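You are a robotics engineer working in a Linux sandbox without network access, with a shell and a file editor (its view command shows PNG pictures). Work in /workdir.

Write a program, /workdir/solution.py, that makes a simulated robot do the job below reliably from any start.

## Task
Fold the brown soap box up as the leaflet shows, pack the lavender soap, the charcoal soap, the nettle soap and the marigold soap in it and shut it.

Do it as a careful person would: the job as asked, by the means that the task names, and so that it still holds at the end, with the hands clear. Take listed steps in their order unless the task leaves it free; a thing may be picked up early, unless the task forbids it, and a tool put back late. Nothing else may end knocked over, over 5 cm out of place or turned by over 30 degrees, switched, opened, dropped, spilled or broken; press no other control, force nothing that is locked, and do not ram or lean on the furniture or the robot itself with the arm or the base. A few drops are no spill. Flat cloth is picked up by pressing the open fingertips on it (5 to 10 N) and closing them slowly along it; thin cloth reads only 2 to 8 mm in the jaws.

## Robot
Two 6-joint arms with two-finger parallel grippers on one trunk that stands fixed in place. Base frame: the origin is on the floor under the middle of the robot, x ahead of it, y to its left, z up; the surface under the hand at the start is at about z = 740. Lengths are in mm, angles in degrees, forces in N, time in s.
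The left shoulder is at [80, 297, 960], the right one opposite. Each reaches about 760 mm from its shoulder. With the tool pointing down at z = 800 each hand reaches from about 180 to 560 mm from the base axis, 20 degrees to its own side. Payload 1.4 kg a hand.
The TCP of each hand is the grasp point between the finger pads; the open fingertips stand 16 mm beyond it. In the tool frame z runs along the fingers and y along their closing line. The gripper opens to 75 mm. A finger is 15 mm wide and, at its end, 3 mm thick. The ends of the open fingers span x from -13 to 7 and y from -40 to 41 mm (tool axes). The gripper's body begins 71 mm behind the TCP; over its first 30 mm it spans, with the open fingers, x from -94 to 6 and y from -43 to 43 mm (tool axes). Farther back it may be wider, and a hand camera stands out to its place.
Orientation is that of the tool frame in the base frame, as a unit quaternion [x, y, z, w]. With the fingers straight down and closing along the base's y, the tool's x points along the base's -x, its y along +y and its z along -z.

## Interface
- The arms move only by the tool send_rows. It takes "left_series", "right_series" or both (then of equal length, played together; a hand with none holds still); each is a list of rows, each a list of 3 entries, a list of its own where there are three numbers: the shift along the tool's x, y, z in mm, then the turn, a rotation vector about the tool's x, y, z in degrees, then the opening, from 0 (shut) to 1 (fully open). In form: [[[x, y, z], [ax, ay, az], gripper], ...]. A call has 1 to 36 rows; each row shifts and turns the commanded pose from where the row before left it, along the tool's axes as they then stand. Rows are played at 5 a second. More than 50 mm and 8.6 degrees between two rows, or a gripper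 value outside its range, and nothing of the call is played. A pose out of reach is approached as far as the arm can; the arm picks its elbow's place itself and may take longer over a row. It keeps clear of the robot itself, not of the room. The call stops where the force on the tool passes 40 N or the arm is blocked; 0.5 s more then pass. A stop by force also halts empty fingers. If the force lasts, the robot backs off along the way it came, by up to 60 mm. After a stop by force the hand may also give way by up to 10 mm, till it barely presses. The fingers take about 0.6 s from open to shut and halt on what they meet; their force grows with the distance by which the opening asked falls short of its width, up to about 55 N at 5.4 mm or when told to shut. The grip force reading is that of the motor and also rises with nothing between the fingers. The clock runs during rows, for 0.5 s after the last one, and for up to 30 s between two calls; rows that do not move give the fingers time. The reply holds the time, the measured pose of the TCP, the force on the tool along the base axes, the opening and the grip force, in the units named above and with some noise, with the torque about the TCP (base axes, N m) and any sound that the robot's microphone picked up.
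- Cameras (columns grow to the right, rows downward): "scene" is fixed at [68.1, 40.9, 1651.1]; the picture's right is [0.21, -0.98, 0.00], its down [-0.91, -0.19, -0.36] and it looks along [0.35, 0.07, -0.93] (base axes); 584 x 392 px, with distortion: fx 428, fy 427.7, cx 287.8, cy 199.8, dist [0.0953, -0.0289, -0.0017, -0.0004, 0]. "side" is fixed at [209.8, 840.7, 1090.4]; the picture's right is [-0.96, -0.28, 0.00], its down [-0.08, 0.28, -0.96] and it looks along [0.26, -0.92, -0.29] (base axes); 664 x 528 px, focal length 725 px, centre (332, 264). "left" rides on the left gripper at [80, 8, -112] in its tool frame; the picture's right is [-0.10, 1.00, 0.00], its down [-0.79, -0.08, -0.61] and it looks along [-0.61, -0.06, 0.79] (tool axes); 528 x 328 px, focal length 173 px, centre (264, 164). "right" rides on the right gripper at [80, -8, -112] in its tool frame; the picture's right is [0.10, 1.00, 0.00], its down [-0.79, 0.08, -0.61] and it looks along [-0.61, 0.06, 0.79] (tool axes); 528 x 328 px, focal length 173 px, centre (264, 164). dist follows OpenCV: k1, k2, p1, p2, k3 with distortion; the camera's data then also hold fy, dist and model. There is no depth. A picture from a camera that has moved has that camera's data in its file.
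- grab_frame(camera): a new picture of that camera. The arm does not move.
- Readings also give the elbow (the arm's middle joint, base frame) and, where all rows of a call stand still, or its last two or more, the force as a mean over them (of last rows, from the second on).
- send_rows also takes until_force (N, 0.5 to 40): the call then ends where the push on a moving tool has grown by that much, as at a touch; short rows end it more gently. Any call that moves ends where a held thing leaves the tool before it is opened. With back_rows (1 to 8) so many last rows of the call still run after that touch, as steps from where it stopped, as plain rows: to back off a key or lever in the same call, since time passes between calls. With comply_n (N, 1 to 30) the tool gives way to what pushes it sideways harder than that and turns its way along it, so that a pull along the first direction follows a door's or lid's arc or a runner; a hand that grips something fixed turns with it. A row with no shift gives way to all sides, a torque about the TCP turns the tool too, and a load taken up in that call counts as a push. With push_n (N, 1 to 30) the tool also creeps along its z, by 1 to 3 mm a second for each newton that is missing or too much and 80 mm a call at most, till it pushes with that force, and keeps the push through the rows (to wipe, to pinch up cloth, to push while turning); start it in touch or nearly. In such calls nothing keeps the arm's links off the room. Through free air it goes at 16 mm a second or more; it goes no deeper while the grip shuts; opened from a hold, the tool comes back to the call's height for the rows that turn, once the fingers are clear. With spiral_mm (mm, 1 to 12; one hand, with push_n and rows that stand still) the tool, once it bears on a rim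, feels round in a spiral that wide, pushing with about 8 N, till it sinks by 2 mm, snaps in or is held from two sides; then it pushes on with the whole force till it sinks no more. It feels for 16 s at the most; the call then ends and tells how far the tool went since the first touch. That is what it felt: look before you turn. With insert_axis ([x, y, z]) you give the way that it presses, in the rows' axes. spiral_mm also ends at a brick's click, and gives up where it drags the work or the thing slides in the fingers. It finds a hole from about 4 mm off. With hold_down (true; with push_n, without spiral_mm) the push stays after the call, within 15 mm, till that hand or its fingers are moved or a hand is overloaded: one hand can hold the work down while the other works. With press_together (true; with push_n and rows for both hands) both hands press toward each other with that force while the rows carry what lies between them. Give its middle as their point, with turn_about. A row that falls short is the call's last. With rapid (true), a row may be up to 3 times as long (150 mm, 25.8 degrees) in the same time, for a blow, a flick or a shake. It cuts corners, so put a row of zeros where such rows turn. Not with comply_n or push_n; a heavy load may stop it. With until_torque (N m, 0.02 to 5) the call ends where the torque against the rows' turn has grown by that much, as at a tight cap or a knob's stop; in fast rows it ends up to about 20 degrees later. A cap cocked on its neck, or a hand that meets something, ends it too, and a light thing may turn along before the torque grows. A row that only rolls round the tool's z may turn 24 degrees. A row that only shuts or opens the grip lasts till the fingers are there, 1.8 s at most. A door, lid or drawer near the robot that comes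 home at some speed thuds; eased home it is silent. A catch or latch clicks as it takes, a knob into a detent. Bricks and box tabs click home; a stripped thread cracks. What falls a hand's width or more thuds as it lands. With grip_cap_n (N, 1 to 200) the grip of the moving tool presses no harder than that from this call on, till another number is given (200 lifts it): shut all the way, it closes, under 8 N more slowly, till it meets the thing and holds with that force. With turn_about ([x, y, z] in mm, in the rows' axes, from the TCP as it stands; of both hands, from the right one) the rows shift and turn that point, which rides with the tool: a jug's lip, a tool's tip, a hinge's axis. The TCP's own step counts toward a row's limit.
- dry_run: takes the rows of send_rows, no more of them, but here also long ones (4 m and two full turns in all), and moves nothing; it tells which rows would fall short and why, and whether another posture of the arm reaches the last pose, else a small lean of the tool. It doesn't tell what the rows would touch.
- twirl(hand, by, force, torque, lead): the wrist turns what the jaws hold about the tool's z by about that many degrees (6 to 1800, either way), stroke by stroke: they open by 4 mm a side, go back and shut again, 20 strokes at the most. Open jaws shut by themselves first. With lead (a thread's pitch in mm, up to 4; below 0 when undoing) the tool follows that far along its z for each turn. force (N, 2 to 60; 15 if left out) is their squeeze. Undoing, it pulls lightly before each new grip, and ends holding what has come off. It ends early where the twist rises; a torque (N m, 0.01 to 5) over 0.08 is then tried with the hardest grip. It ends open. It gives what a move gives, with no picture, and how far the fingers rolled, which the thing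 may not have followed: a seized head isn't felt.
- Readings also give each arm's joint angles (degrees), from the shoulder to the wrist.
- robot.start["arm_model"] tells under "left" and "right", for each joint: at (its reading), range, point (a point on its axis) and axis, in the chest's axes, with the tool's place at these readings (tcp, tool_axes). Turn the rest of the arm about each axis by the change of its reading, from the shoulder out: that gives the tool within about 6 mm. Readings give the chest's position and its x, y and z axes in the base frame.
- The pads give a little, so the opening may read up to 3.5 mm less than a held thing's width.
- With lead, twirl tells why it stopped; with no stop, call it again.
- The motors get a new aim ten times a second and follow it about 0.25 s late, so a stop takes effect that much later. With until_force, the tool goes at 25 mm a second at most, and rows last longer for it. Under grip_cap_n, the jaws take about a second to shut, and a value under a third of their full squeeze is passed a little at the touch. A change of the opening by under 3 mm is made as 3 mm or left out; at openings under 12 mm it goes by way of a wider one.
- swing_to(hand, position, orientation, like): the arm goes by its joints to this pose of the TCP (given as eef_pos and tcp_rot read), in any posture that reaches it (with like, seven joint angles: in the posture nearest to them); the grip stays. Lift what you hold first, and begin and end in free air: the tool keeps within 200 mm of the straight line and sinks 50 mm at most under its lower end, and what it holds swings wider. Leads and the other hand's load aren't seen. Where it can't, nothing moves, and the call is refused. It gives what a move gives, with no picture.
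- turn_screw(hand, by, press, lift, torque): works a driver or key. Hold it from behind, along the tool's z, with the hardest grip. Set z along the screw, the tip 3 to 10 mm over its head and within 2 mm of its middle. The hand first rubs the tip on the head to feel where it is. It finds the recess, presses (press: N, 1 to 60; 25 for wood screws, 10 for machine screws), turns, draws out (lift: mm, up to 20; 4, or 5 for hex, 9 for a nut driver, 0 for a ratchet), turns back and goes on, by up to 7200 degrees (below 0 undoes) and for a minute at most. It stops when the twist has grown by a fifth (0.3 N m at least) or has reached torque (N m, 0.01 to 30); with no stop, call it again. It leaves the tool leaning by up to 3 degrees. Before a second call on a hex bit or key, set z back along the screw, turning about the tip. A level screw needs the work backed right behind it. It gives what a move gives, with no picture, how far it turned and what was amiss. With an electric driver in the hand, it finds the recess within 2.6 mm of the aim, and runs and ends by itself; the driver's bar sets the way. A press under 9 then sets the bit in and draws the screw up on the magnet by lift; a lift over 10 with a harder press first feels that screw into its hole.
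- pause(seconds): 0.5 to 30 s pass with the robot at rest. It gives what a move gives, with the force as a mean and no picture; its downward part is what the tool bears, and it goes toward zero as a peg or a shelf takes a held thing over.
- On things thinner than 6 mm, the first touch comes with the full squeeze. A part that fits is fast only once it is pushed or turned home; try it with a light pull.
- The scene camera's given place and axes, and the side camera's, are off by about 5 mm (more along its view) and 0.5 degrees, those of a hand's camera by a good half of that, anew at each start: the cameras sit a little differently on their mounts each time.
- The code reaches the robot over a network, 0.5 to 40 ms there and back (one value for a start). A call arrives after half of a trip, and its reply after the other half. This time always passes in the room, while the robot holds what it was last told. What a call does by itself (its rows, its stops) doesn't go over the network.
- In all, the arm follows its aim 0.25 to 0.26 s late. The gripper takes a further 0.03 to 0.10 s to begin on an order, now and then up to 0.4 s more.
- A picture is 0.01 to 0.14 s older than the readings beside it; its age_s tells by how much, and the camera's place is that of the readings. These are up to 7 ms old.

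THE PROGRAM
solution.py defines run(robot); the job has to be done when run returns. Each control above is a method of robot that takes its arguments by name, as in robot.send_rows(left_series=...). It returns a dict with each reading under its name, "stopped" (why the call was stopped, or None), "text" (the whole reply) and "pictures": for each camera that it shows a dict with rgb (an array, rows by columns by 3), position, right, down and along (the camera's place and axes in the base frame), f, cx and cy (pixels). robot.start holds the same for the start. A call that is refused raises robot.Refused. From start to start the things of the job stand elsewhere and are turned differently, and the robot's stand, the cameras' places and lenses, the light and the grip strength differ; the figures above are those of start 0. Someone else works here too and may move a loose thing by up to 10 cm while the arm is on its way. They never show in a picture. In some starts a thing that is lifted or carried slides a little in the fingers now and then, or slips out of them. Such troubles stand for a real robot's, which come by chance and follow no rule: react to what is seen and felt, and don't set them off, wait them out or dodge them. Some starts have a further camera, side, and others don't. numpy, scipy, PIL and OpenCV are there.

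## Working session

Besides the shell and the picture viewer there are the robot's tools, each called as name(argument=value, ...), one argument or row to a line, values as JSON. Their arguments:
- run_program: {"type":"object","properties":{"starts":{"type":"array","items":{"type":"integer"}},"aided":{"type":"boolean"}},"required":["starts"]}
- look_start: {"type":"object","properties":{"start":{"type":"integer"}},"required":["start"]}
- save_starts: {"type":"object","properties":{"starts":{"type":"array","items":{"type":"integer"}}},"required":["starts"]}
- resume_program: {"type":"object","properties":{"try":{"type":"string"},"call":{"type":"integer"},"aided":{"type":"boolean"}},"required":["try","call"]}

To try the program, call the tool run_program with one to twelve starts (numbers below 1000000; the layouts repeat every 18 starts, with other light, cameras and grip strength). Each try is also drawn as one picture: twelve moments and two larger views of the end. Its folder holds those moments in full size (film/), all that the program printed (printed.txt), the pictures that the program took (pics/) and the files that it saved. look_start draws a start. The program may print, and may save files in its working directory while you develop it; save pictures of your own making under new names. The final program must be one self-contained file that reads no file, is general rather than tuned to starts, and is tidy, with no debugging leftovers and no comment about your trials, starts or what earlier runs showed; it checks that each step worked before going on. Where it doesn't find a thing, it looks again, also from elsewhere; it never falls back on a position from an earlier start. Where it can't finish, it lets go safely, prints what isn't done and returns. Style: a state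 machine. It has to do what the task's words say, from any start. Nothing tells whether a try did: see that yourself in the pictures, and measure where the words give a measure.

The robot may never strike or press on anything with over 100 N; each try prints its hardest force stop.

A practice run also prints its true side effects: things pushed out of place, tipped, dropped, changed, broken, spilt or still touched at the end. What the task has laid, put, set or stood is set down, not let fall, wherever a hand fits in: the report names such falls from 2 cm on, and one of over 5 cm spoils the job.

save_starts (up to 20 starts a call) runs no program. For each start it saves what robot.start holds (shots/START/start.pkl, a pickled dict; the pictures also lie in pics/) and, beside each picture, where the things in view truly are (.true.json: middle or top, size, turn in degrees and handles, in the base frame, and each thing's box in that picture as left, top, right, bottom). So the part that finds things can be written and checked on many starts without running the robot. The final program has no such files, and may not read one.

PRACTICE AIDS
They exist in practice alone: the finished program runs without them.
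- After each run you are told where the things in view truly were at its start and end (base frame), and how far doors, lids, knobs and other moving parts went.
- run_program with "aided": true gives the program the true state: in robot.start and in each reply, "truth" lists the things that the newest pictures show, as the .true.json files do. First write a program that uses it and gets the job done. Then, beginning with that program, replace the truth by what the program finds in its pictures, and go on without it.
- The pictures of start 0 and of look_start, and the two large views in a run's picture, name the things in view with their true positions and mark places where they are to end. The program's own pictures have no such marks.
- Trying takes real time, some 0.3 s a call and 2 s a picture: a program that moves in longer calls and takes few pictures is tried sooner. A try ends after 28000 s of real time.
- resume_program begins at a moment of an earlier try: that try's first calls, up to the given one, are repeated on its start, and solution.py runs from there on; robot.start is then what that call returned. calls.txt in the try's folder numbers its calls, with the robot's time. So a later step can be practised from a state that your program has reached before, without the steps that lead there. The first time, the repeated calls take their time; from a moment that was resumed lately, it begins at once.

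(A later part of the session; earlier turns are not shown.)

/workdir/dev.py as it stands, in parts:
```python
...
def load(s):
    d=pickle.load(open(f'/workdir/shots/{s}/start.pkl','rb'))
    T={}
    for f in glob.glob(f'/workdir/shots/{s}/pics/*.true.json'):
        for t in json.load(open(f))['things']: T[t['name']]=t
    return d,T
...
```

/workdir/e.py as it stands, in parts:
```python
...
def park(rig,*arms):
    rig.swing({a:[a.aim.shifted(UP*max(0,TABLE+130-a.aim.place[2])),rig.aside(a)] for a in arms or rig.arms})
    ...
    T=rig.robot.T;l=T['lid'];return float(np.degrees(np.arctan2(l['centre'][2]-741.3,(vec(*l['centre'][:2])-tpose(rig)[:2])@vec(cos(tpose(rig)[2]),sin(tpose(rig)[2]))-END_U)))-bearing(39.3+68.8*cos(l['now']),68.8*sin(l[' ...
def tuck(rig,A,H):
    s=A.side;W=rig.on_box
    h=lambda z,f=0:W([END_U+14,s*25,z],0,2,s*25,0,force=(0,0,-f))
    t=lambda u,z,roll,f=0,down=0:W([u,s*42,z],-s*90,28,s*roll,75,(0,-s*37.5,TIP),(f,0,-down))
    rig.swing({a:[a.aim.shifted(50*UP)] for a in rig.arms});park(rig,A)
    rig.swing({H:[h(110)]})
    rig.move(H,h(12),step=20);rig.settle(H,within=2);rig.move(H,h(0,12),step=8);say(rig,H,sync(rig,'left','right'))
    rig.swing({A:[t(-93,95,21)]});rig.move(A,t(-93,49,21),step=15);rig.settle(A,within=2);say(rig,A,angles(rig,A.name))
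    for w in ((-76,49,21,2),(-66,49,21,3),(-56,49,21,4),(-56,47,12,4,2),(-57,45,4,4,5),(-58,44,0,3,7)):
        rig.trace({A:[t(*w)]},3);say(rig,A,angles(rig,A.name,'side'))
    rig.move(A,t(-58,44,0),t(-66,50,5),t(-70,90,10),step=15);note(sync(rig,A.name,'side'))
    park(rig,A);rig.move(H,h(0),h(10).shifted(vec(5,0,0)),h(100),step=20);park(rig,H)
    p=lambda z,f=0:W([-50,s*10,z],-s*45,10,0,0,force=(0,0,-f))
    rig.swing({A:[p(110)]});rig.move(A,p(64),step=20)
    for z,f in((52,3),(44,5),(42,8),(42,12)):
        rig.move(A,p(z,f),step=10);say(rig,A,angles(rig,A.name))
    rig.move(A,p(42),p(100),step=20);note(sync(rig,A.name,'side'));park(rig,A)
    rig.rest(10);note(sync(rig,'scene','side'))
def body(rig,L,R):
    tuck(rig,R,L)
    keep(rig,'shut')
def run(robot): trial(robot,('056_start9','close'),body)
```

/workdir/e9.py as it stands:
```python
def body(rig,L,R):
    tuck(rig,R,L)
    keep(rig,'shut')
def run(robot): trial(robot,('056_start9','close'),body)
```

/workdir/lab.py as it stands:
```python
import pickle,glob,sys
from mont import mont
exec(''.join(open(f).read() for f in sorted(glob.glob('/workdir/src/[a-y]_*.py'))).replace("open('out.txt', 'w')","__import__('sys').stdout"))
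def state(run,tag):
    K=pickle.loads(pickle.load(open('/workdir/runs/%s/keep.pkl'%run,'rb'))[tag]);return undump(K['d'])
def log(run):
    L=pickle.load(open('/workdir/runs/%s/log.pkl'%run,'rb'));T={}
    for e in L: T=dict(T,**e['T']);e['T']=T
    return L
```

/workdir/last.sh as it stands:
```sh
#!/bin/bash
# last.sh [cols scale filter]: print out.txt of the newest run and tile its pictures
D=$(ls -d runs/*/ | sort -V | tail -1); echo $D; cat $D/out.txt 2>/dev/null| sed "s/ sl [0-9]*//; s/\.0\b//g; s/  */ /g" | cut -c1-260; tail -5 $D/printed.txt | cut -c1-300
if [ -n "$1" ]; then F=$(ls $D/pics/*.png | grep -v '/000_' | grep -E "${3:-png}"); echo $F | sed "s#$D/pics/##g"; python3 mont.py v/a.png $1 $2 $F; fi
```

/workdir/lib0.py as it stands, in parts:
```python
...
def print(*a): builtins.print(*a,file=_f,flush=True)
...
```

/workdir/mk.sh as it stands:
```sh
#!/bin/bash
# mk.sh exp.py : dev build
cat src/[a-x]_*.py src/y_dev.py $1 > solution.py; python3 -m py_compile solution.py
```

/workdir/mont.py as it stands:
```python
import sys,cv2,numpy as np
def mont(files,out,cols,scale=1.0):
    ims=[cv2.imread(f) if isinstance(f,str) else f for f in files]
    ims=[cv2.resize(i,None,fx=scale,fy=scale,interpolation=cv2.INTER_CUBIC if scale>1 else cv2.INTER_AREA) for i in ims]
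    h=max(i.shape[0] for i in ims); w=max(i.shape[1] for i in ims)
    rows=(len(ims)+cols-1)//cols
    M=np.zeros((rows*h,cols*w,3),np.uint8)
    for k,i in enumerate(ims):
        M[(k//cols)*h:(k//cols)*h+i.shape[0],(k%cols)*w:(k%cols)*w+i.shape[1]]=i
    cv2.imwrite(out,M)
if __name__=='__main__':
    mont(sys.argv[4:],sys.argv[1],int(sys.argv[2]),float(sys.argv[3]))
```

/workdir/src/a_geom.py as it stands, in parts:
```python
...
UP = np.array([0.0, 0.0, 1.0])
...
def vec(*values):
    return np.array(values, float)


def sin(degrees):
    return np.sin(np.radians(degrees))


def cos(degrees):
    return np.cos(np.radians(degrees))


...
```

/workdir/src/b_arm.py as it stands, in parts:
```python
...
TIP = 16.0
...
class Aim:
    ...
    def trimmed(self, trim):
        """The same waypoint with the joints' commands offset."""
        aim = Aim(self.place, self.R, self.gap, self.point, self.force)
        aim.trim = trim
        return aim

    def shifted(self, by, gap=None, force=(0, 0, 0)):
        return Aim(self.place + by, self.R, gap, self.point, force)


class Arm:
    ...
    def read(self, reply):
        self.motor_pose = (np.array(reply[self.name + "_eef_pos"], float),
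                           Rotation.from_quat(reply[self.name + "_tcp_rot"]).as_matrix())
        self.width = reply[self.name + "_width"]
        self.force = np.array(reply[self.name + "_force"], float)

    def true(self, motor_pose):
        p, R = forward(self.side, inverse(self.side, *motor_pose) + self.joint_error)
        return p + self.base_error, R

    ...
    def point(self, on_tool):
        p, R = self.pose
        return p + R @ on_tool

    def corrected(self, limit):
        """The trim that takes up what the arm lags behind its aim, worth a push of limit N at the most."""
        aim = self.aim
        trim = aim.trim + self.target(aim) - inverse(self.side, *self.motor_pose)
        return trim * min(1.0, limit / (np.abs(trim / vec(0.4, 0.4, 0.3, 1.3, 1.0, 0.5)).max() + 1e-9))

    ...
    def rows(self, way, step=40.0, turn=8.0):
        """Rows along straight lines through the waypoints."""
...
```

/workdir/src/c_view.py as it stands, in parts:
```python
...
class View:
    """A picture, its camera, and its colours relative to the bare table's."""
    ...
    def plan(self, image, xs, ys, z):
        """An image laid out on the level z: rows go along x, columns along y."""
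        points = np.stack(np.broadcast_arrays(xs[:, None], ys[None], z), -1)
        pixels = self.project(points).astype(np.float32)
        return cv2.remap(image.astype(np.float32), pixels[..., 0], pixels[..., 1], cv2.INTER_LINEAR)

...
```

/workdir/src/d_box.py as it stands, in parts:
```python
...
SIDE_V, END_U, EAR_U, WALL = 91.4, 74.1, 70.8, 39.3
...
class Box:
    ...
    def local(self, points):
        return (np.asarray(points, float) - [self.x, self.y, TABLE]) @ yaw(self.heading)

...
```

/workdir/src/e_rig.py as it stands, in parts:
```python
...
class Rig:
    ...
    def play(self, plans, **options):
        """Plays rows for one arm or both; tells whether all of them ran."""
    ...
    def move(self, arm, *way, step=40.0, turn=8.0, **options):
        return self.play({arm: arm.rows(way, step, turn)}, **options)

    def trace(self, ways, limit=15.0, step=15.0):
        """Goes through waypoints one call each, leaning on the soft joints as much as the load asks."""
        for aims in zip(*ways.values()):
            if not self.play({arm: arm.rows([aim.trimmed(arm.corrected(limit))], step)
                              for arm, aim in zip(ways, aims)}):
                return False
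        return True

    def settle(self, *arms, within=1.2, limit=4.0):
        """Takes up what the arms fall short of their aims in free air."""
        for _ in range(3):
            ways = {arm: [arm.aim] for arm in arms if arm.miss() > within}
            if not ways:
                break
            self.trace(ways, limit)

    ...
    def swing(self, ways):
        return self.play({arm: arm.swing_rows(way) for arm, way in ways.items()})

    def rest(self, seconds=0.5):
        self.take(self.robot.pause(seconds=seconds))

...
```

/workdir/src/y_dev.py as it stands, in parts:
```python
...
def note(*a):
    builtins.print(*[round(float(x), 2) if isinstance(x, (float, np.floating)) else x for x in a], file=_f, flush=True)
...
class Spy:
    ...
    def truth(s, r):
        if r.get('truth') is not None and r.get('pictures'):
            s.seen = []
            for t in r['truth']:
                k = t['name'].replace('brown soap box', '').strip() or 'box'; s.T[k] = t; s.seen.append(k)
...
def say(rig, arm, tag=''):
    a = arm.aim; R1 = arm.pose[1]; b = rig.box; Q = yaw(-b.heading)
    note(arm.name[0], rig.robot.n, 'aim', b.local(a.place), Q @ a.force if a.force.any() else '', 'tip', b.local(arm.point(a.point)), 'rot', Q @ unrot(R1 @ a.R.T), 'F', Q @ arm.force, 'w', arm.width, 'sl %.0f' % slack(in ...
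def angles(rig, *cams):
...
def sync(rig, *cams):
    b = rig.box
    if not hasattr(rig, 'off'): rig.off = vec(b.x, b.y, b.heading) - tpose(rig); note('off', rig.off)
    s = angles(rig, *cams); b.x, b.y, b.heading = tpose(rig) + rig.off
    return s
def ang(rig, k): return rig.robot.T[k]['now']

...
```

```bash
cd /workdir; ./last.sh
```

```text
runs/064_start9/
l 590 aim [ 88.6 -27.5 0. ] [ 0. 0. -12.] tip [ 87.4 -23.2 1.9] rot [1.1 0.6 0.2] F [-9.5 5.3 15.3] w 0 [BW=87 FW=89 LLW=87 LS=90 L=76 LF=56 RLW=87 RS=90 WT=84 box=365,30,741/-2/0]
r 596 aim [-93. -42. 49.] tip [-90.5 -39.3 50.2] rot [ 0.4 -0.6 -0.1] F [0.8 1.1 0.9] w 74.5 [BW=88 RFE=90]
r 599 aim [-76. -42. 49.] [2. 0. 0.] tip [-73.6 -46.5 47.2] rot [-0.7 -0.6 -0.8] F [-0.9 2.5 -1.5] w 74.5 [BW=86 IW=94 LF=62 box=365,29,741/-2/0]
r 602 aim [-66. -42. 49.] [3. 0. 0.] tip [-63.9 -44.7 49.2] rot [-0.4 -0.5 -0.4] F [-1.4 0.5 0.4] w 74.5 [BW=84 LF=76 box=366,30,741/-2/0]
r 605 aim [-56. -42. 49.] [4. 0. 0.] tip [-56.1 -44.7 49.3] rot [-0.6 0. 0. ] F [-4.5 -3.5 1.9] w 74.8 [L=74 LF=91]
r 608 aim [-56. -42. 47.] [ 4. 0. -2.] tip [-44.5 -42.5 51. ] rot [-0.1 -2.4 -0.4] F [-2.9 -2.8 3.2] w 75 [L=73 LF=115 box=366,31,741/-3/0]
r 611 aim [-57. -42. 45.] [ 4. 0. -5.] tip [-43.4 -43.6 54.3] rot [-0.8 -4.1 -1.6] F [-7. -5.2 14.6] w 75 [LF=122]
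r 614 aim [-58. -42. 44.] [ 3. 0. -7.] tip [-42.7 -46.4 58.4] rot [-1.8 -4.9 -1.6] F [-12.3 -7.7 17.2] w 75 [BW=83 L=72 LF=123 box=366,31,741/-2/0]
[BW=81 L=68 LF=68 box=361,35,741/-4/0]
r 624 aim [-50. -10. 52.] [ 0. 0. -3.] tip [-53.7 -3.4 54.8] rot [1.1 0.3 0.7] F [-0.8 1. 3.5] w 0 [BW=84 L=74 LF=82 box=383,33,741/-5/0]
r 626 aim [-50. -10. 44.] [ 0. 0. -5.] tip [-56.7 -4.2 45.4] rot [1.1 1. 0.8] F [-1.4 0.4 2.8] w 0 [L=77 LF=77 box=385,33,741/-5/0]
r 628 aim [-50. -10. 42.] [ 0. 0. -8.] tip [-59.7 -6.9 35.3] rot [0.2 1.2 1. ] F [-0. 3. 2.7] w 0 [BW=85 L=81 LF=72 box=386,32,741/-5/0]
r 630 aim [-50. -10. 42.] [ 0. 0. -12.] tip [-62.7 -10.8 28.1] rot [-0.7 1.9 1.1] F [-1.6 1.5 4. ] w 0 [L=82 LF=71 RBE=89 box=387,31,741/-5/0]
[LF=68]
[]
== keep shut call 637 t 673.5
```

```bash
cd /workdir
python3 - <<'E'
s=open('x4.py').read()
s=s[:s.index('def tuck(')]+'''def tuck(rig,A,H):
    s=A.side;W=rig.on_box
    def h(el,f,up=0,r=45):
        return W(vec(END_U+2-r*cos(el),-s*35,41.9+r*sin(el)+up),0,8,s*25,0,force=(-0.25*min(f,8),0,-f))
    t=lambda u,z,f=0,down=0:W([u,s*25,z],-s*90,24,s*25,0,force=(f,0,-down))
    rig.swing({a:[a.aim.shifted(50*UP)] for a in rig.arms})
    rig.swing({H:[h(25,0,50)],A:[t(-100,100)]});note(sync(rig,'left','right'))
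    el=180-ang(rig,'lid')-ang(rig,'back wall')
    rig.move(H,h(el,0,7),step=15);rig.move(A,t(-96,47),step=15);rig.settle(A,H,within=2);say(rig,A,angles(rig,A.name))
    rig.move(A,t(-78,47,1.5),step=8);say(rig,A,angles(rig,A.name,'side'))
    rig.move(H,h(el,5),step=8);say(rig,H,angles(rig,'side'))
    for w in ((-68,47,2.5),(-59,47,3)):
        rig.trace({A:[t(*w)]},2.5);say(rig,A,angles(rig,A.name,'side'))
    for f in (9,13,17,21,25):
        rig.play({H:H.rows([h(7,f)]),A:A.rows([t(-60,46,3,1).trimmed(A.corrected(2.5))])});say(rig,A,angles(rig,A.name,'side'));say(rig,H)
        if rig.box.local(H.point(vec(0,0,TIP)))[2]<47:break
    rig.move(H,h(5,4));rig.move(A,t(-66,48),t(-90,70),step=15);note(sync(rig,A.name,'side'))
    rig.move(H,h(5,0),h(5,0,80),step=20);park(rig,H)
    p=lambda z,f=0:W([-50,s*10,z],-s*45,10,0,0,force=(0,0,-f))
    rig.move(A,t(-90,100),p(100),p(64),step=20)
    for z,f in((52,3),(44,5),(42,8),(42,12)):
        rig.move(A,p(z,f),step=10);say(rig,A,angles(rig,A.name))
    rig.move(A,p(42),p(100),step=20);note(sync(rig,A.name,'side'));park(rig,A)
    rig.rest(10);note(sync(rig,'scene','side'))
'''
open('x4.py','w').write(s)
E
cat x1.py x4.py e9.py > e.py; ./mk.sh e.py
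```

```text
(no output)
```

resume_program(
  try="056_start9",
  call=580,
  aided=true,
)

```text
start 9: the program ran to its end; ended at 662 s after 56 calls; force stops 0; side effects: none; picture: runs/065_start9/film.png
truly, at the start (base frame, mm): brown soap box middle [374.0, 34.0, 741.0], turned -86.0 degrees; lavender soap middle [606.0, 240.0, 752.0], turned -57.0 degrees; brown soap box inside top [376.0, 34.0, 743.0], turned -86.0 degrees; charcoal soap middle [328.0, 259.0, 752.0], turned 31.0 degrees; nettle soap middle [359.0, -174.0, 752.0], turned 147.0 degrees; marigold soap middle [561.0, -206.0, 752.0], turned 85.0 degrees; brown soap box right front ear middle [287.0, -84.0, 741.0], turned to 0.0 degrees (shut 90.0, open 0.0); brown soap box right side middle [382.0, -77.0, 741.0], turned to 0.0 degrees (shut 90.0, open 0.0); brown soap box left front ear middle [271.0, 138.0, 741.0], turned to 0.0 degrees (shut 90.0, open 0.0); brown soap box front wall middle [280.0, 27.0, 741.0], turned to -0.0 degrees (shut 90.0, open 0.0); brown soap box wall top middle [258.0, 25.0, 741.0], turned to -0.0 degrees (shut 90.0, open 0.0); brown soap box left side middle [366.0, 145.0, 741.0], turned to 0.0 degrees (shut 90.0, open 0.0); brown soap box inner wall middle [235.0, 24.0, 741.0], turned to -0.0 degrees (shut 90.0, open 0.0); brown soap box right back ear middle [475.0, -70.0, 741.0], turned to 0.0 degrees (shut 90.0, open 0.0); brown soap box back wall middle [467.0, 41.0, 741.0], turned to -0.0 degrees (shut 90.0, open 0.0); brown soap box left back ear middle [459.0, 151.0, 741.0], turned to 0.0 degrees (shut 90.0, open 0.0)
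truly, at the end (base frame, mm): brown soap box inside top [371.0, 27.0, 743.0], turned -90.0 degrees; charcoal soap middle [347.0, 71.0, 755.0], turned -92.0 degrees; nettle soap middle [344.0, -14.0, 755.0], turned -92.0 degrees; gift crate middle [408.0, 450.0, 756.0], turned -90.0 degrees; brown soap box left lid wing middle [372.0, 115.0, 770.0], turned to 87.1 degrees (shut 90.0, open 0.0); brown soap box left side middle [370.0, 119.0, 761.0], turned to 89.8 degrees (shut 90.0, open 0.0); brown soap box right lid wing middle [371.0, -61.0, 770.0], turned to 87.1 degrees (shut 90.0, open 0.0); brown soap box right side middle [369.0, -64.0, 761.0], turned to 89.8 degrees (shut 90.0, open 0.0); brown soap box lid flap middle [293.0, 28.0, 782.0], turned to 29.6 degrees (shut 90.0, open 0.0); brown soap box wall top middle [299.0, 28.0, 781.0], turned to 84.4 degrees (shut 90.0, open 0.0); brown soap box front wall middle [295.0, 28.0, 761.0], turned to 89.3 degrees (shut 90.0, open 0.0); brown soap box lid middle [375.0, 27.0, 785.0], turned to 87.4 degrees (shut 90.0, open 0.0); brown soap box back wall middle [444.0, 27.0, 761.0], turned to 89.1 degrees (shut 90.0, open 0.0)
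truly, parts that move: brown soap box right front ear turns from 90 (shut) to 0 (open) degrees: 0 at the start, 0 to 89.5 on the way, 89.5 at the end; brown soap box right side turns from 90 (shut) to 0 (open) degrees: 0 at the start, 0 to 89.8 on the way, 89.8 at the end; brown soap box left front ear turns from 90 (shut) to 0 (open) degrees: 0 at the start, 0 to 0 on the way, 0 at the end; brown soap box front wall turns from 90 (shut) to 0 (open) degrees: -0 at the start, -0 to 90.7 on the way, 89.3 at the end; brown soap box wall top turns from 90 (shut) to 0 (open) degrees: -0 at the start, -0 to 84.4 on the way, 84.4 at the end; brown soap box left side turns from 90 (shut) to 0 (open) degrees: 0 at the start, 0 to 89.9 on the way, 89.8 at the end; brown soap box inner wall turns from 90 (shut) to 0 (open) degrees: -0 at the start, -0 to 94.5 on the way, 94.5 at the end; brown soap box right back ear turns from 90 (shut) to 0 (open) degrees: 0 at the start, 0 to 90 on the way, 90 at the end
```

```bash
cd /workdir; ./last.sh
```

```text
runs/065_start9/
[BW=87 FW=89 LLW=87 LS=90 L=76 LF=56 RLW=87 RS=90 WT=84 box=365,30,741/-2/0]
r 588 aim [-96. -25. 47.] tip [-95.8 -24.9 46.5] rot [-0.2 -0.1 0.3] F [-0.1 0.2 0.1] w 0 [IW=94]
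r 591 aim [-78. -25. 47.] [1.5 0. 0. ] tip [-76.9 -20.3 50.7] rot [ 1. -0.9 0.4] F [-2.6 -0.9 0.1] w 0 [LF=60]
l 593 aim [33.1 35. 55.1] [-1.2 0. -5. ] tip [32.4 35. 60.3] rot [-0.1 0.5 0.2] F [-5.8 2.7 9.2] w 0 []
r 596 aim [-68. -25. 47.] [ 2.5 -0. 0. ] tip [-69.1 -23.7 46.7] rot [ 0.2 -0.3 0.1] F [-3.9 -1. 1. ] w 0 [BW=86 LF=72 box=367,28,741/-1/0]
r 599 aim [-59. -25. 47.] [3. 0. 0.] tip [-66.2 -24.8 46.9] rot [-0.1 1.5 0.8] F [-6.3 -3.2 0.1] w 0 [FW=90 L=77 LF=74 box=368,28,741/0/0]
r 602 aim [-60. -25. 46.] [ 3. 0. -1.] tip [-65.1 -25.5 45.9] rot [-0.1 1.4 0.6] F [-6.5 0.1 4.1] w 0 [BW=84 FW=91 L=78]
l 602 aim [31.4 35. 47.4] [-2. -0. -9.] tip [36.6 35.4 60. ] rot [-0.6 -0.4 0.4] F [ 2.3 1.4 14.6] w 0 
r 605 aim [-60. -25. 46.] [ 3. 0. -1.] tip [-64.5 -25.5 45.9] rot [-0.3 0.7 0.5] F [-9.6 -4.2 7.8] w 0 [LF=73 box=369,27,741/0/0]
l 605 aim [31.4 35. 47.4] [ -2. -0. -13.] tip [36.2 35.5 59.2] rot [-0.7 -0. 0.5] F [-4.2 4.7 20.4] w 0 
r 608 aim [-60. -25. 46.] [ 3. 0. -1.] tip [-64.3 -25.7 45.9] rot [-0.3 0.6 0.4] F [-10. -6.6 6.1] w 0 []
l 608 aim [31.4 35. 47.4] [ -2. -0. -17.] tip [36.3 36.1 59.1] rot [-0.9 -0. 0.6] F [-1.1 3.9 23.8] w 0 
r 611 aim [-60. -25. 46.] [ 3. 0. -1.] tip [-64.1 -25.5 46.1] rot [-0.2 0.5 0.4] F [-8.2 -1.6 6.9] w 0 []
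l 611 aim [31.4 35. 47.4] [ -2. -0. -21.] tip [34. 37. 57.7] rot [-0.7 0.2 0.8] F [ 4. 3.6 26.9] w 0 
r 614 aim [-60. -25. 46.] [ 3. 0. -1.] tip [-63.9 -25.5 46.1] rot [-0.3 0.5 0.4] F [-9. -3.7 7.2] w 0 [FW=90]
l 614 aim [31.4 35. 47.4] [ -2. -0. -25.] tip [32.5 38. 53.4] rot [-0.9 1. 0.8] F [ 0.7 3.9 29.2] w 0 
[BW=87 FW=89 L=81 LF=60 box=370,27,741/0/0]
r 623 aim [-50. -10. 52.] [ 0. 0. -3.] tip [-49.7 -2.7 58.7] rot [ 1.5 -1.1 0.6] F [-4.1 -5.5 3.4] w 0 [BW=89 L=85 LF=51 RBE=89 RFE=90]
r 625 aim [-50. -10. 44.] [ 0. 0. -5.] tip [-50.4 -3.4 52.6] rot [ 1.4 -0.6 0.5] F [-0. 1. 5.] w 0 [BW=90 L=86 LF=36 RBE=90]
r 627 aim [-50. -10. 42.] [ 0. 0. -8.] tip [-51.9 -3.2 49.5] rot [ 1.3 -0.4 0.6] F [-2. -1. 8.5] w 0 [BW=91 LF=26]
r 629 aim [-50. -10. 42.] [ 0. 0. -12.] tip [-51. -3.9 46.8] rot [ 1.1 -0.3 0.5] F [ 1.3 4. 10.4] w 0 [BW=90 L=88 LF=8]
[BW=89 LF=28]
[L=87 LF=30]
== keep shut call 636 t 662
```

```bash
cd /workdir; sed -i 's/t(-96,47)/t(-96,53)/; s/t(-78,47,1.5)/t(-78,53,1.5)/; s/((-68,47,2.5),(-59,47,3))/((-66,53,2.5),(-55,53,3),(-53,53,3))/; s/t(-60,46,3,1)/t(-55,51,3,0.5)/; s/t(-66,48),t(-90,70)/t(-66,53),t(-90,70)/; s/\[2\]<47:break/[2]<50:break/' x4.py; cat x1.py x4.py e9.py > e.py; ./mk.sh e.py
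```

```text
(no output)
```

resume_program(
  try="056_start9",
  call=580,
  aided=true,
)

```text
start 9: the program ran to its end; ended at 633 s after 29 calls; force stops 1, the hardest at 40 N; side effects: none; picture: runs/066_start9/film.png
truly, at the start (base frame, mm): brown soap box middle [374.0, 34.0, 741.0], turned -86.0 degrees; lavender soap middle [606.0, 240.0, 752.0], turned -57.0 degrees; brown soap box inside top [376.0, 34.0, 743.0], turned -86.0 degrees; charcoal soap middle [328.0, 259.0, 752.0], turned 31.0 degrees; nettle soap middle [359.0, -174.0, 752.0], turned 147.0 degrees; marigold soap middle [561.0, -206.0, 752.0], turned 85.0 degrees; brown soap box right front ear middle [287.0, -84.0, 741.0], turned to 0.0 degrees (shut 90.0, open 0.0); brown soap box right side middle [382.0, -77.0, 741.0], turned to 0.0 degrees (shut 90.0, open 0.0); brown soap box left front ear middle [271.0, 138.0, 741.0], turned to 0.0 degrees (shut 90.0, open 0.0); brown soap box front wall middle [280.0, 27.0, 741.0], turned to -0.0 degrees (shut 90.0, open 0.0); brown soap box wall top middle [258.0, 25.0, 741.0], turned to -0.0 degrees (shut 90.0, open 0.0); brown soap box left side middle [366.0, 145.0, 741.0], turned to 0.0 degrees (shut 90.0, open 0.0); brown soap box inner wall middle [235.0, 24.0, 741.0], turned to -0.0 degrees (shut 90.0, open 0.0); brown soap box right back ear middle [475.0, -70.0, 741.0], turned to 0.0 degrees (shut 90.0, open 0.0); brown soap box back wall middle [467.0, 41.0, 741.0], turned to -0.0 degrees (shut 90.0, open 0.0); brown soap box left back ear middle [459.0, 151.0, 741.0], turned to 0.0 degrees (shut 90.0, open 0.0)
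truly, at the end (base frame, mm): brown soap box inside top [373.0, 25.0, 743.0], turned -87.0 degrees; charcoal soap middle [347.0, 68.0, 755.0], turned -89.0 degrees; nettle soap middle [348.0, -17.0, 755.0], turned -89.0 degrees; brown soap box wall top middle [301.0, 21.0, 781.0], turned to 84.7 degrees (shut 90.0, open 0.0); brown soap box inner wall middle [305.0, 21.0, 762.0], turned to 94.2 degrees (shut 90.0, open 0.0); brown soap box front wall middle [297.0, 21.0, 761.0], turned to 89.2 degrees (shut 90.0, open 0.0); brown soap box lid flap middle [308.0, 22.0, 759.0], turned to 88.3 degrees (shut 90.0, open 0.0); brown soap box lid middle [376.0, 25.0, 777.0], turned to 92.2 degrees (shut 90.0, open 0.0); brown soap box left lid wing middle [370.0, 112.0, 763.0], turned to 87.2 degrees (shut 90.0, open 0.0); brown soap box left side middle [367.0, 116.0, 761.0], turned to 89.8 degrees (shut 90.0, open 0.0); brown soap box back wall middle [446.0, 28.0, 761.0], turned to 90.6 degrees (shut 90.0, open 0.0); brown soap box right lid wing middle [379.0, -63.0, 763.0], turned to 87.1 degrees (shut 90.0, open 0.0); brown soap box right side middle [376.0, -67.0, 761.0], turned to 89.8 degrees (shut 90.0, open 0.0); gift crate middle [408.0, 450.0, 756.0], turned -90.0 degrees; box leaflet middle [816.0, -13.0, 873.0], turned -89.0 degrees
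truly, parts that move: brown soap box right front ear turns from 90 (shut) to 0 (open) degrees: 0 at the start, 0 to 0 on the way, 0 at the end; brown soap box right side turns from 90 (shut) to 0 (open) degrees: 0 at the start, 0 to 89.8 on the way, 89.8 at the end; brown soap box left front ear turns from 90 (shut) to 0 (open) degrees: 0 at the start, 0 to 0 on the way, 0 at the end; brown soap box front wall turns from 90 (shut) to 0 (open) degrees: -0 at the start, -0 to 89.2 on the way, 89.2 at the end; brown soap box wall top turns from 90 (shut) to 0 (open) degrees: -0 at the start, -0 to 84.7 on the way, 84.7 at the end; brown soap box left side turns from 90 (shut) to 0 (open) degrees: 0 at the start, 0 to 89.9 on the way, 89.8 at the end; brown soap box inner wall turns from 90 (shut) to 0 (open) degrees: -0 at the start, -0 to 94.5 on the way, 94.2 at the end; brown soap box right back ear turns from 90 (shut) to 0 (open) degrees: 0 at the start, 0 to 0 on the way, 0 at the end
```

```bash
cd /workdir; ./last.sh
```

```text
runs/066_start9/
[BW=87 FW=89 LLW=87 LS=90 L=76 LF=56 RLW=87 RS=90 WT=84 box=365,30,741/-2/0]
r 588 aim [-96. -25. 53.] tip [-95.5 -23.5 53.7] rot [ 0.7 -0. 0.2] F [-0.7 -2.3 1.1] w 0 [IW=94]
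r 591 aim [-78. -25. 53.] [1.5 0. 0. ] tip [-77.7 -20. 56.8] rot [ 1. -1. 0.5] F [-3.4 -3. 0.5] w 0 [LF=60]
l 593 aim [33.1 35. 55.1] [-1.2 0. -5. ] tip [33. 36. 60.9] rot [0.2 0.4 0.3] F [ 3.9 -0.3 7.6] w 0 [box=365,29,741/-2/0]
r 596 aim [-66. -25. 53.] [ 2.5 -0. 0. ] tip [-69. -22.2 51.3] rot [0.6 0.6 0.1] F [-2.7 -0.4 -1.4] w 0 [BW=86 LF=76 box=366,29,741/-1/0]
r 599 aim [-55. -25. 53.] [3. 0. 0.] tip [-54.7 -30.6 51.4] rot [-0.8 0.4 0.1] F [-3.1 -1.2 -2.7] w 0 [BW=84 L=77 LF=88 box=372,24,741/2/0]
r 602 aim [-53. -25. 53.] [3. 0. 0.] tip [-52.1 -30.3 50.9] rot [-1.3 0. -0.6] F [-3.4 -3.5 -3. ] w 0 [LF=93]
r 605 aim [-55. -25. 51.] [ 3. 0. -0.5] tip [-54.7 -30.5 47.7] rot [-1.2 0.1 -0.3] F [-0.7 1.2 -0.6] w 0 [BW=85 L=78 LF=90]
l 605 aim [31.4 35. 47.4] [-2. -0. -9.] tip [38.3 33.5 59.5] rot [-0.8 -1.2 0.5] F [ 1.7 0.7 14.1] w 0 
r 608 aim [-55. -25. 51.] [ 3. 0. -0.5] tip [-56.3 -28.6 47.3] rot [-1.1 0.2 -0.1] F [-2. -3.6 0.3] w 0 [L=79]
l 608 aim [31.4 35. 47.4] [ -2. -0. -13.] tip [37.9 33.6 59. ] rot [-1. -0.7 0.6] F [ 2.6 2.5 18. ] w 0 
 ! 609 stopped in row 1 (left hand): the force on the tool passed its limit at 40 N (the readings are from after the stop); the commanded pose is now the measured one ['stopped in row 1 (left hand): the force on the tool passed its limit at 40 N (the readings 
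ABORT 
```

```bash
cd /workdir
python3 - <<'E'
s=open('x4.py').read()
s=s.replace("def h(el,f,up=0,r=45)","def h(el,f,up=0,r=52)").replace("t=lambda u,z,f=0,down=0:W([u,s*25,z]","t=lambda u,z,f=0,down=0,v=20:W([u,s*v,z]")
a=s.index("    for f in (9,13,17,21,25):");b=s.index("    rig.move(H,h(5,0),h(5,0,80)")
s=s[:a]+'''    for f,v in ((5,35),(6,50),(7,65),(8,40),(10,20),(12,50)):
        rig.play({H:H.rows([h(7,f)]),A:A.rows([t(-56,53,3,0,v)],8)});say(rig,A,angles(rig,A.name,'side'));say(rig,H)
        if rig.box.local(H.point(vec(0,0,TIP)))[2]<53:break
    rig.move(H,h(5,3));rig.move(A,t(-66,53,v=v),t(-90,70,v=v),step=15);note(sync(rig,A.name,'side'))
'''+s[b:]
open('x4.py','w').write(s)
E
cat x1.py x4.py e9.py > e.py; ./mk.sh e.py
```

```text
(no output)
```

resume_program(
  try="056_start9",
  call=580,
  aided=true,
)

```text
start 9: the program ran to its end; ended at 662 s after 54 calls; force stops 0; side effects: none; picture: runs/067_start9/film.png
truly, at the start (base frame, mm): brown soap box middle [374.0, 34.0, 741.0], turned -86.0 degrees; lavender soap middle [606.0, 240.0, 752.0], turned -57.0 degrees; brown soap box inside top [376.0, 34.0, 743.0], turned -86.0 degrees; charcoal soap middle [328.0, 259.0, 752.0], turned 31.0 degrees; nettle soap middle [359.0, -174.0, 752.0], turned 147.0 degrees; marigold soap middle [561.0, -206.0, 752.0], turned 85.0 degrees; brown soap box right front ear middle [287.0, -84.0, 741.0], turned to 0.0 degrees (shut 90.0, open 0.0); brown soap box right side middle [382.0, -77.0, 741.0], turned to 0.0 degrees (shut 90.0, open 0.0); brown soap box left front ear middle [271.0, 138.0, 741.0], turned to 0.0 degrees (shut 90.0, open 0.0); brown soap box front wall middle [280.0, 27.0, 741.0], turned to -0.0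 degrees (shut 90.0, open 0.0); brown soap box wall top middle [258.0, 25.0, 741.0], turned to -0.0 degrees (shut 90.0, open 0.0); brown soap box left side middle [366.0, 145.0, 741.0], turned to 0.0 degrees (shut 90.0, open 0.0); brown soap box inner wall middle [235.0, 24.0, 741.0], turned to -0.0 degrees (shut 90.0, open 0.0); brown soap box right back ear middle [475.0, -70.0, 741.0], turned to 0.0 degrees (shut 90.0, open 0.0); brown soap box back wall middle [467.0, 41.0, 741.0], turned to -0.0 degrees (shut 90.0, open 0.0); brown soap box left back ear middle [459.0, 151.0, 741.0], turned to 0.0 degrees (shut 90.0, open 0.0)
truly, at the end (base frame, mm): brown soap box middle [379.0, 20.0, 741.0], turned -82.0 degrees; brown soap box inside top [381.0, 20.0, 743.0], turned -82.0 degrees; nettle soap middle [359.0, -25.0, 755.0], turned -83.0 degrees; gift crate middle [408.0, 450.0, 756.0], turned -90.0 degrees; brown soap box left lid wing middle [369.0, 107.0, 770.0], turned to 87.1 degrees (shut 90.0, open 0.0); brown soap box left side middle [366.0, 110.0, 761.0], turned to 89.8 degrees (shut 90.0, open 0.0); brown soap box right lid wing middle [394.0, -67.0, 770.0], turned to 87.1 degrees (shut 90.0, open 0.0); brown soap box right side middle [392.0, -71.0, 761.0], turned to 89.8 degrees (shut 90.0, open 0.0); brown soap box lid flap middle [303.0, 9.0, 782.0], turned to 29.6 degrees (shut 90.0, open 0.0); brown soap box wall top middle [309.0, 10.0, 781.0], turned to 84.4 degrees (shut 90.0, open 0.0); brown soap box lid middle [385.0, 21.0, 785.0], turned to 87.5 degrees (shut 90.0, open 0.0); brown soap box front wall middle [305.0, 9.0, 761.0], turned to 89.3 degrees (shut 90.0, open 0.0); brown soap box back wall middle [453.0, 31.0, 761.0], turned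 to 89.1 degrees (shut 90.0, open 0.0)
truly, parts that move: brown soap box right front ear turns from 90 (shut) to 0 (open) degrees: 0 at the start, 0 to 89.5 on the way, 89.5 at the end; brown soap box right side turns from 90 (shut) to 0 (open) degrees: 0 at the start, 0 to 89.8 on the way, 89.8 at the end; brown soap box left front ear turns from 90 (shut) to 0 (open) degrees: 0 at the start, 0 to 0 on the way, 0 at the end; brown soap box front wall turns from 90 (shut) to 0 (open) degrees: -0 at the start, -0 to 89.3 on the way, 89.3 at the end; brown soap box wall top turns from 90 (shut) to 0 (open) degrees: -0 at the start, -0 to 84.4 on the way, 84.4 at the end; brown soap box left side turns from 90 (shut) to 0 (open) degrees: 0 at the start, 0 to 89.9 on the way, 89.8 at the end; brown soap box inner wall turns from 90 (shut) to 0 (open) degrees: -0 at the start, -0 to 94.5 on the way, 94.5 at the end; brown soap box right back ear turns from 90 (shut) to 0 (open) degrees: 0 at the start, 0 to 90.3 on the way, 90.3 at the end
```

```bash
cd /workdir; ./last.sh
```

```text
runs/067_start9/
[BW=87 FW=89 LLW=87 LS=90 L=76 LF=56 RLW=87 RS=90 WT=84 box=365,30,741/-2/0]
r 589 aim [-96. -20. 53.] tip [-95.8 -20.1 52.6] rot [ 0.4 0.2 -0.1] F [-0.1 0.1 0. ] w 0 [BW=88 IW=94]
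r 592 aim [-78. -20. 53.] [1.5 0. 0. ] tip [-77.9 -17.6 54.7] rot [ 0.5 -0.8 0.3] F [-3.1 -5. 0.8] w 0 [BW=87 LF=62]
l 594 aim [26.4 35. 57.2] [-1.2 0. -5. ] tip [26.6 36.5 61.9] rot [0.1 0.1 0.1] F [-0. 0.4 8.6] w 0 [LF=61]
r 597 aim [-66. -20. 53.] [ 2.5 -0. 0. ] tip [-69.6 -20.5 51. ] rot [0.3 1.1 0.4] F [-4.2 -1.7 -1.1] w 0 [BW=86 LF=75 box=366,28,741/-1/0]
r 600 aim [-55. -20. 53.] [3. 0. 0.] tip [-57.7 -24. 49.1] rot [-0.9 0.8 -0. ] F [-2.8 -2. -0.7] w 0 [BW=85 L=77 LF=91 RFE=90 box=369,26,741/1/0]
r 603 aim [-53. -20. 53.] [3. 0. 0.] tip [-56.5 -24.3 49.7] rot [-0.9 0.6 0. ] F [-2.6 2.7 -2.8] w 0 [BW=84 LF=92]
r 606 aim [-56. -35. 53.] [3. 0. 0.] tip [-56.9 -30.3 50.1] rot [0.5 0.1 0.7] F [-0.1 7.2 -6.1] w 0 [L=78 LF=82 box=373,23,741/3/0]
l 606 aim [24.5 35. 48.2] [-1.2 0. -5. ] tip [33.3 31.8 62.2] rot [-1.1 -1.5 0.3] F [ 0.9 0.9 10. ] w 0 
r 609 aim [-56. -50. 53.] [3. 0. 0.] tip [-55. -43. 52.7] rot [ 1.2 -0.2 0.7] F [-0.6 3.8 -3.4] w 0 [BW=85 L=79 LF=65 box=381,17,741/8/0]
l 609 aim [24.5 35. 48.2] [-1.5 -0. -6. ] tip [37.5 28.7 60.7] rot [-2.3 -2.1 0.5] F [1.5 0.1 9.3] w 0 
r 612 aim [-56. -65. 53.] [3. 0. 0.] tip [-43.5 -51.1 63. ] rot [ 3. -2.8 -0.1] F [0.5 2.2 1.8] w 0 [BW=91 L=83 LF=53 box=379,20,741/8/0]
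l 612 aim [24.5 35. 48.2] [-1.8 -0. -7. ] tip [28.5 32. 51.8] rot [-1.5 -0.6 0.1] F [ 3.2 -0.7 5. ] w 0 
[]
r 621 aim [-50. -10. 52.] [ 0. 0. -3.] tip [-48.9 -5.8 57.3] rot [ 0.6 -0.9 0.4] F [-0.1 -0.4 3.6] w 0 [LF=51 RBE=90]
r 623 aim [-50. -10. 44.] [ 0. 0. -5.] tip [-49.9 -5.9 51.5] rot [ 0.5 -0.7 0.5] F [-3.8 -3.6 5.5] w 0 [L=86 LF=34]
r 625 aim [-50. -10. 42.] [ 0. 0. -8.] tip [-49.6 -6.6 49.2] rot [ 0.4 -0.6 0.5] F [-2.5 -2.1 8.5] w 0 [L=87 LF=24]
r 627 aim [-50. -10. 42.] [ 0. 0. -12.] tip [-50.2 -6.2 46.4] rot [ 0.4 -0.6 0.5] F [-4.1 -3.5 10.5] w 0 [BW=90 L=88 LF=8]
[BW=89 LF=29]
[LF=30]
== keep shut call 634 t 662.3
```

```bash
cd /workdir; python3 - <<'E'
s=open('x4.py').read()
s=s.replace("def h(el,f,up=0,r=52)","def h(el,f,up=0,r=42)").replace("force=(-0.25*min(f,8),0,-f)","force=(-0.3*min(f,8),0,-f)").replace("-s*35,41.9+r*sin(el)+up","-s*28,44.5+r*sin(el)+up").replace("rig.move(H,h(el,5),step=8)","rig.move(H,h(el,8),step=8)")
a=s.index("    for f,v in ((5,35)");b=s.index("    rig.move(H,h(5,0),h(5,0,80)")
s=s[:a]+'''    for e,f,z in ((15,9,45),(12,10,38),(9,11,35),(7,13,35),(7,15,35)):
        rig.play({H:H.rows([h(e,f)]),A:A.rows([t(-54,z,3,1.5)],8)});say(rig,A,angles(rig,A.name,'side'));say(rig,H)
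        if rig.box.local(H.point(vec(0,0,TIP)))[2]<54:break
    rig.move(H,h(8,8));rig.move(A,t(-58,38),t(-68,53),t(-90,70),step=15);note(sync(rig,A.name,'side'))
'''+s[b:]
open('x4.py','w').write(s)
E
cat x1.py x4.py e9.py > e.py; ./mk.sh e.py
```

```text
(no output)
```

resume_program(
  try="056_start9",
  call=580,
  aided=true,
)

```text
start 9: the program ran to its end; ended at 664 s after 58 calls; force stops 0; side effects: none; picture: runs/068_start9/film.png
truly, at the start (base frame, mm): brown soap box middle [374.0, 34.0, 741.0], turned -86.0 degrees; lavender soap middle [606.0, 240.0, 752.0], turned -57.0 degrees; brown soap box inside top [376.0, 34.0, 743.0], turned -86.0 degrees; charcoal soap middle [328.0, 259.0, 752.0], turned 31.0 degrees; nettle soap middle [359.0, -174.0, 752.0], turned 147.0 degrees; marigold soap middle [561.0, -206.0, 752.0], turned 85.0 degrees; brown soap box right front ear middle [287.0, -84.0, 741.0], turned to 0.0 degrees (shut 90.0, open 0.0); brown soap box right side middle [382.0, -77.0, 741.0], turned to 0.0 degrees (shut 90.0, open 0.0); brown soap box left front ear middle [271.0, 138.0, 741.0], turned to 0.0 degrees (shut 90.0, open 0.0); brown soap box front wall middle [280.0, 27.0, 741.0], turned to -0.0 degrees (shut 90.0, open 0.0); brown soap box wall top middle [258.0, 25.0, 741.0], turned to -0.0 degrees (shut 90.0, open 0.0); brown soap box left side middle [366.0, 145.0, 741.0], turned to 0.0 degrees (shut 90.0, open 0.0); brown soap box inner wall middle [235.0, 24.0, 741.0], turned to -0.0 degrees (shut 90.0, open 0.0); brown soap box right back ear middle [475.0, -70.0, 741.0], turned to 0.0 degrees (shut 90.0, open 0.0); brown soap box back wall middle [467.0, 41.0, 741.0], turned to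 -0.0 degrees (shut 90.0, open 0.0); brown soap box left back ear middle [459.0, 151.0, 741.0], turned to 0.0 degrees (shut 90.0, open 0.0)
truly, at the end (base frame, mm): brown soap box inside top [367.0, 27.0, 743.0], turned -91.0 degrees; gift crate middle [408.0, 450.0, 756.0], turned -90.0 degrees; brown soap box left side middle [367.0, 119.0, 761.0], turned to 89.8 degrees (shut 90.0, open 0.0); brown soap box left lid wing middle [370.0, 115.0, 763.0], turned to 87.1 degrees (shut 90.0, open 0.0); brown soap box right side middle [364.0, -64.0, 761.0], turned to 89.8 degrees (shut 90.0, open 0.0); brown soap box right lid wing middle [368.0, -61.0, 763.0], turned to 87.1 degrees (shut 90.0, open 0.0); brown soap box wall top middle [294.0, 28.0, 781.0], turned to 84.4 degrees (shut 90.0, open 0.0); brown soap box front wall middle [291.0, 28.0, 761.0], turned to 89.2 degrees (shut 90.0, open 0.0); brown soap box lid flap middle [302.0, 28.0, 759.0], turned to 86.4 degrees (shut 90.0, open 0.0); brown soap box lid middle [371.0, 27.0, 777.0], turned to 93.6 degrees (shut 90.0, open 0.0); brown soap box back wall middle [440.0, 26.0, 761.0], turned to 89.2 degrees (shut 90.0, open 0.0)
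truly, parts that move: brown soap box right front ear turns from 90 (shut) to 0 (open) degrees: 0 at the start, 0 to 89.5 on the way, 89.5 at the end; brown soap box right side turns from 90 (shut) to 0 (open) degrees: 0 at the start, 0 to 89.8 on the way, 89.8 at the end; brown soap box left front ear turns from 90 (shut) to 0 (open) degrees: 0 at the start, 0 to 0 on the way, 0 at the end; brown soap box front wall turns from 90 (shut) to 0 (open) degrees: -0 at the start, -0 to 89.2 on the way, 89.2 at the end; brown soap box wall top turns from 90 (shut) to 0 (open) degrees: -0 at the start, -0 to 84.4 on the way, 84.4 at the end; brown soap box left side turns from 90 (shut) to 0 (open) degrees: 0 at the start, 0 to 89.9 on the way, 89.8 at the end; brown soap box inner wall turns from 90 (shut) to 0 (open) degrees: -0 at the start, -0 to 94.5 on the way, 94.5 at the end; brown soap box right back ear turns from 90 (shut) to 0 (open) degrees: 0 at the start, 0 to 89.5 on the way, 89.4 at the end
```

```bash
cd /workdir; ./last.sh
```

```text
runs/068_start9/
[BW=87 FW=89 LLW=87 LS=90 L=76 LF=56 RLW=87 RS=90 WT=84 box=365,30,741/-2/0]
r 590 aim [-96. -20. 53.] tip [-95.6 -19.5 53.4] rot [-0.1 -0.1 0.2] F [-1.5 -1.1 0.7] w 0 [IW=94]
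r 593 aim [-78. -20. 53.] [1.5 0. 0. ] tip [-73.8 -15.5 58.2] rot [ 0.9 -1.8 -0.2] F [-3.2 -2. -3.1] w 0 [BW=86 LF=68]
l 595 aim [36. 28. 56.8] [-2.4 0. -8. ] tip [34.2 29.4 60.6] rot [0. 1. 0.2] F [0.9 0.6 9.9] w 0 [LF=65]
r 598 aim [-66. -20. 53.] [ 2.5 -0. 0. ] tip [-69.3 -16.3 51.7] rot [1.1 0.6 0.9] F [-3.6 -0.3 -0.6] w 0 [LF=78 RFE=90]
r 601 aim [-55. -20. 53.] [3. 0. 0.] tip [-59.3 -20.8 50.6] rot [-0.4 1.1 0.2] F [-1.9 2.8 -2.3] w 0 [BW=85 LF=90 box=368,27,741/0/0]
r 604 aim [-53. -20. 53.] [3. 0. 0.] tip [-56.6 -21.7 50.4] rot [-0.3 1. 0.1] F [-4.5 0.3 -2.4] w 0 [L=77 LF=93]
r 607 aim [-54. -20. 45.] [ 3. 0. -1.5] tip [-56. -21.4 43.5] rot [-0.1 0.3 0.3] F [-1.6 0.4 -0.6] w 0 [L=79 LF=97]
l 607 aim [35.5 28. 55.4] [-2.4 0. -9. ] tip [36.4 28. 58.7] rot [-0.3 0.3 0.2] F [0.7 0.2 9.7] w 0 
r 610 aim [-54. -20. 38.] [ 3. 0. -1.5] tip [-54.4 -21.4 39.1] rot [-0.4 -0.2 -0.1] F [-2.8 -0.6 1.2] w 0 [L=80 LF=101]
l 610 aim [35. 28. 53.2] [ -2.4 0. -10. ] tip [35.8 28.2 57.2] rot [-0.3 0.4 0.2] F [ 0.3 0.9 11.7] w 0 
r 613 aim [-54. -20. 35.] [ 3. 0. -1.5] tip [-53.3 -21.1 37.8] rot [-0.2 -0.5 -0.1] F [-2. -0.1 2.7] w 0 [L=81 LF=103]
l 613 aim [34.6 28. 51.1] [ -2.4 0. -11. ] tip [35.5 28.4 56.4] rot [-0.4 0.4 0.2] F [ 3. -0.7 13.3] w 0 
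r 616 aim [-54. -20. 35.] [ 3. 0. -1.5] tip [-53.3 -21. 37.9] rot [-0.1 -0.4 -0. ] F [-2. -1. 1.4] w 0 [BW=86 L=87 LF=110]
l 616 aim [34.4 28. 49.6] [ -2.4 0. -13. ] tip [33.7 28.4 50.8] rot [-0.4 0.5 0.1] F [ 3.1 0.3 13.7] w 0 
[BW=89 L=91 LF=89 box=365,27,741/-1/0]
r 625 aim [-50. -10. 52.] [ 0. 0. -3.] tip [-50.4 -7.3 53.8] rot [ 0.5 -0.7 0.6] F [0.3 0.9 1.2] w 0 [RBE=89]
r 627 aim [-50. -10. 44.] [ 0. 0. -5.] tip [-52.6 -10. 42.2] rot [-0.2 -0.1 0.6] F [0.2 0.6 2.5] w 0 [L=92 LF=88]
r 629 aim [-50. -10. 42.] [ 0. 0. -8.] tip [-53. -10. 37.7] rot [-0.5 0. 0.2] F [3.8 3.9 2.4] w 0 [L=94 LF=86 RBE=90]
r 631 aim [-50. -10. 42.] [ 0. 0. -12.] tip [-53.2 -10.8 36.6] rot [-0.4 0.1 0.2] F [-4.2 -4.6 7. ] w 0 []
[]
[]
== keep shut call 638 t 664.4
```

```bash
cd /workdir
cp x4.py x4_068.py
cat > t10.py <<'E'
from lab import *
import json
ims=[]
for s in range(18):
    st=pickle.load(open(f'shots/{s}/start.pkl','rb'));pic=st['pictures']['scene'];v=View(pic)
    xs=np.arange(900,100,-3.0);ys=np.arange(560,-500,-3.0)
    im=np.dstack([v.plan(pic['rgb'][...,c],xs,ys,740) for c in (2,1,0)]).astype(np.uint8).copy()
    for x in range(200,900,100): cv2.line(im,(0,int((900-x)/3)),(12,int((900-x)/3)),(0,0,255),1);cv2.putText(im,str(x//100),(14,int((900-x)/3)+4),0,.35,(0,0,255))
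    cv2.drawMarker(im,(int(560/3),int((900-390)/3)),(0,255,0),0,10)
    cv2.putText(im,str(s),(320,20),0,.6,(0,255,0),2);ims.append(im)
cv2.imwrite('v/a.png',np.vstack([np.hstack((ims+[ims[0]*0]*2)[i*5:i*5+5]) for i in range(4)]))
E
python3 t10.py; ls shots/9/pics; python3 - <<'E'
import json,glob
for s in range(18):
    T={}
    for f in glob.glob(f'/workdir/shots/{s}/pics/*.true.json'):
        d=json.load(open(f)); d=d if isinstance(d,list) else d.get('things',d)
        for t in d: T[t['name']]=t
    print(s,' '.join('%s(%d,%d,%d)'%(k.split()[-1][:4] if 'soap'!=k[-4:] else k[:3],*(t.get('centre') or t.get('top'))[:2],t['yaw']) for k,t in sorted(T.items()) if not k.startswith('brown')))
print({k:t.get('size') for k,t in T.items() if not k.startswith('brown')})
E
```

```text
000_left.json
000_left.png
000_left.true.json
000_right.json
000_right.png
000_right.true.json
000_scene.json
000_scene.png
000_scene.true.json
000_side.json
000_side.png
000_side.true.json
0 cha(444,305,-85) lav(343,277,17) mar(426,-130,116) net(276,-133,-134)
1 cha(551,319,-154) lav(448,278,-114) mar(356,-223,64) net(460,-135,-81)Traceback (most recent call last):
  File "<stdin>", line 7, in <module>
  File "<stdin>", line 7, in <genexpr>
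KeyError: 'yaw'
```

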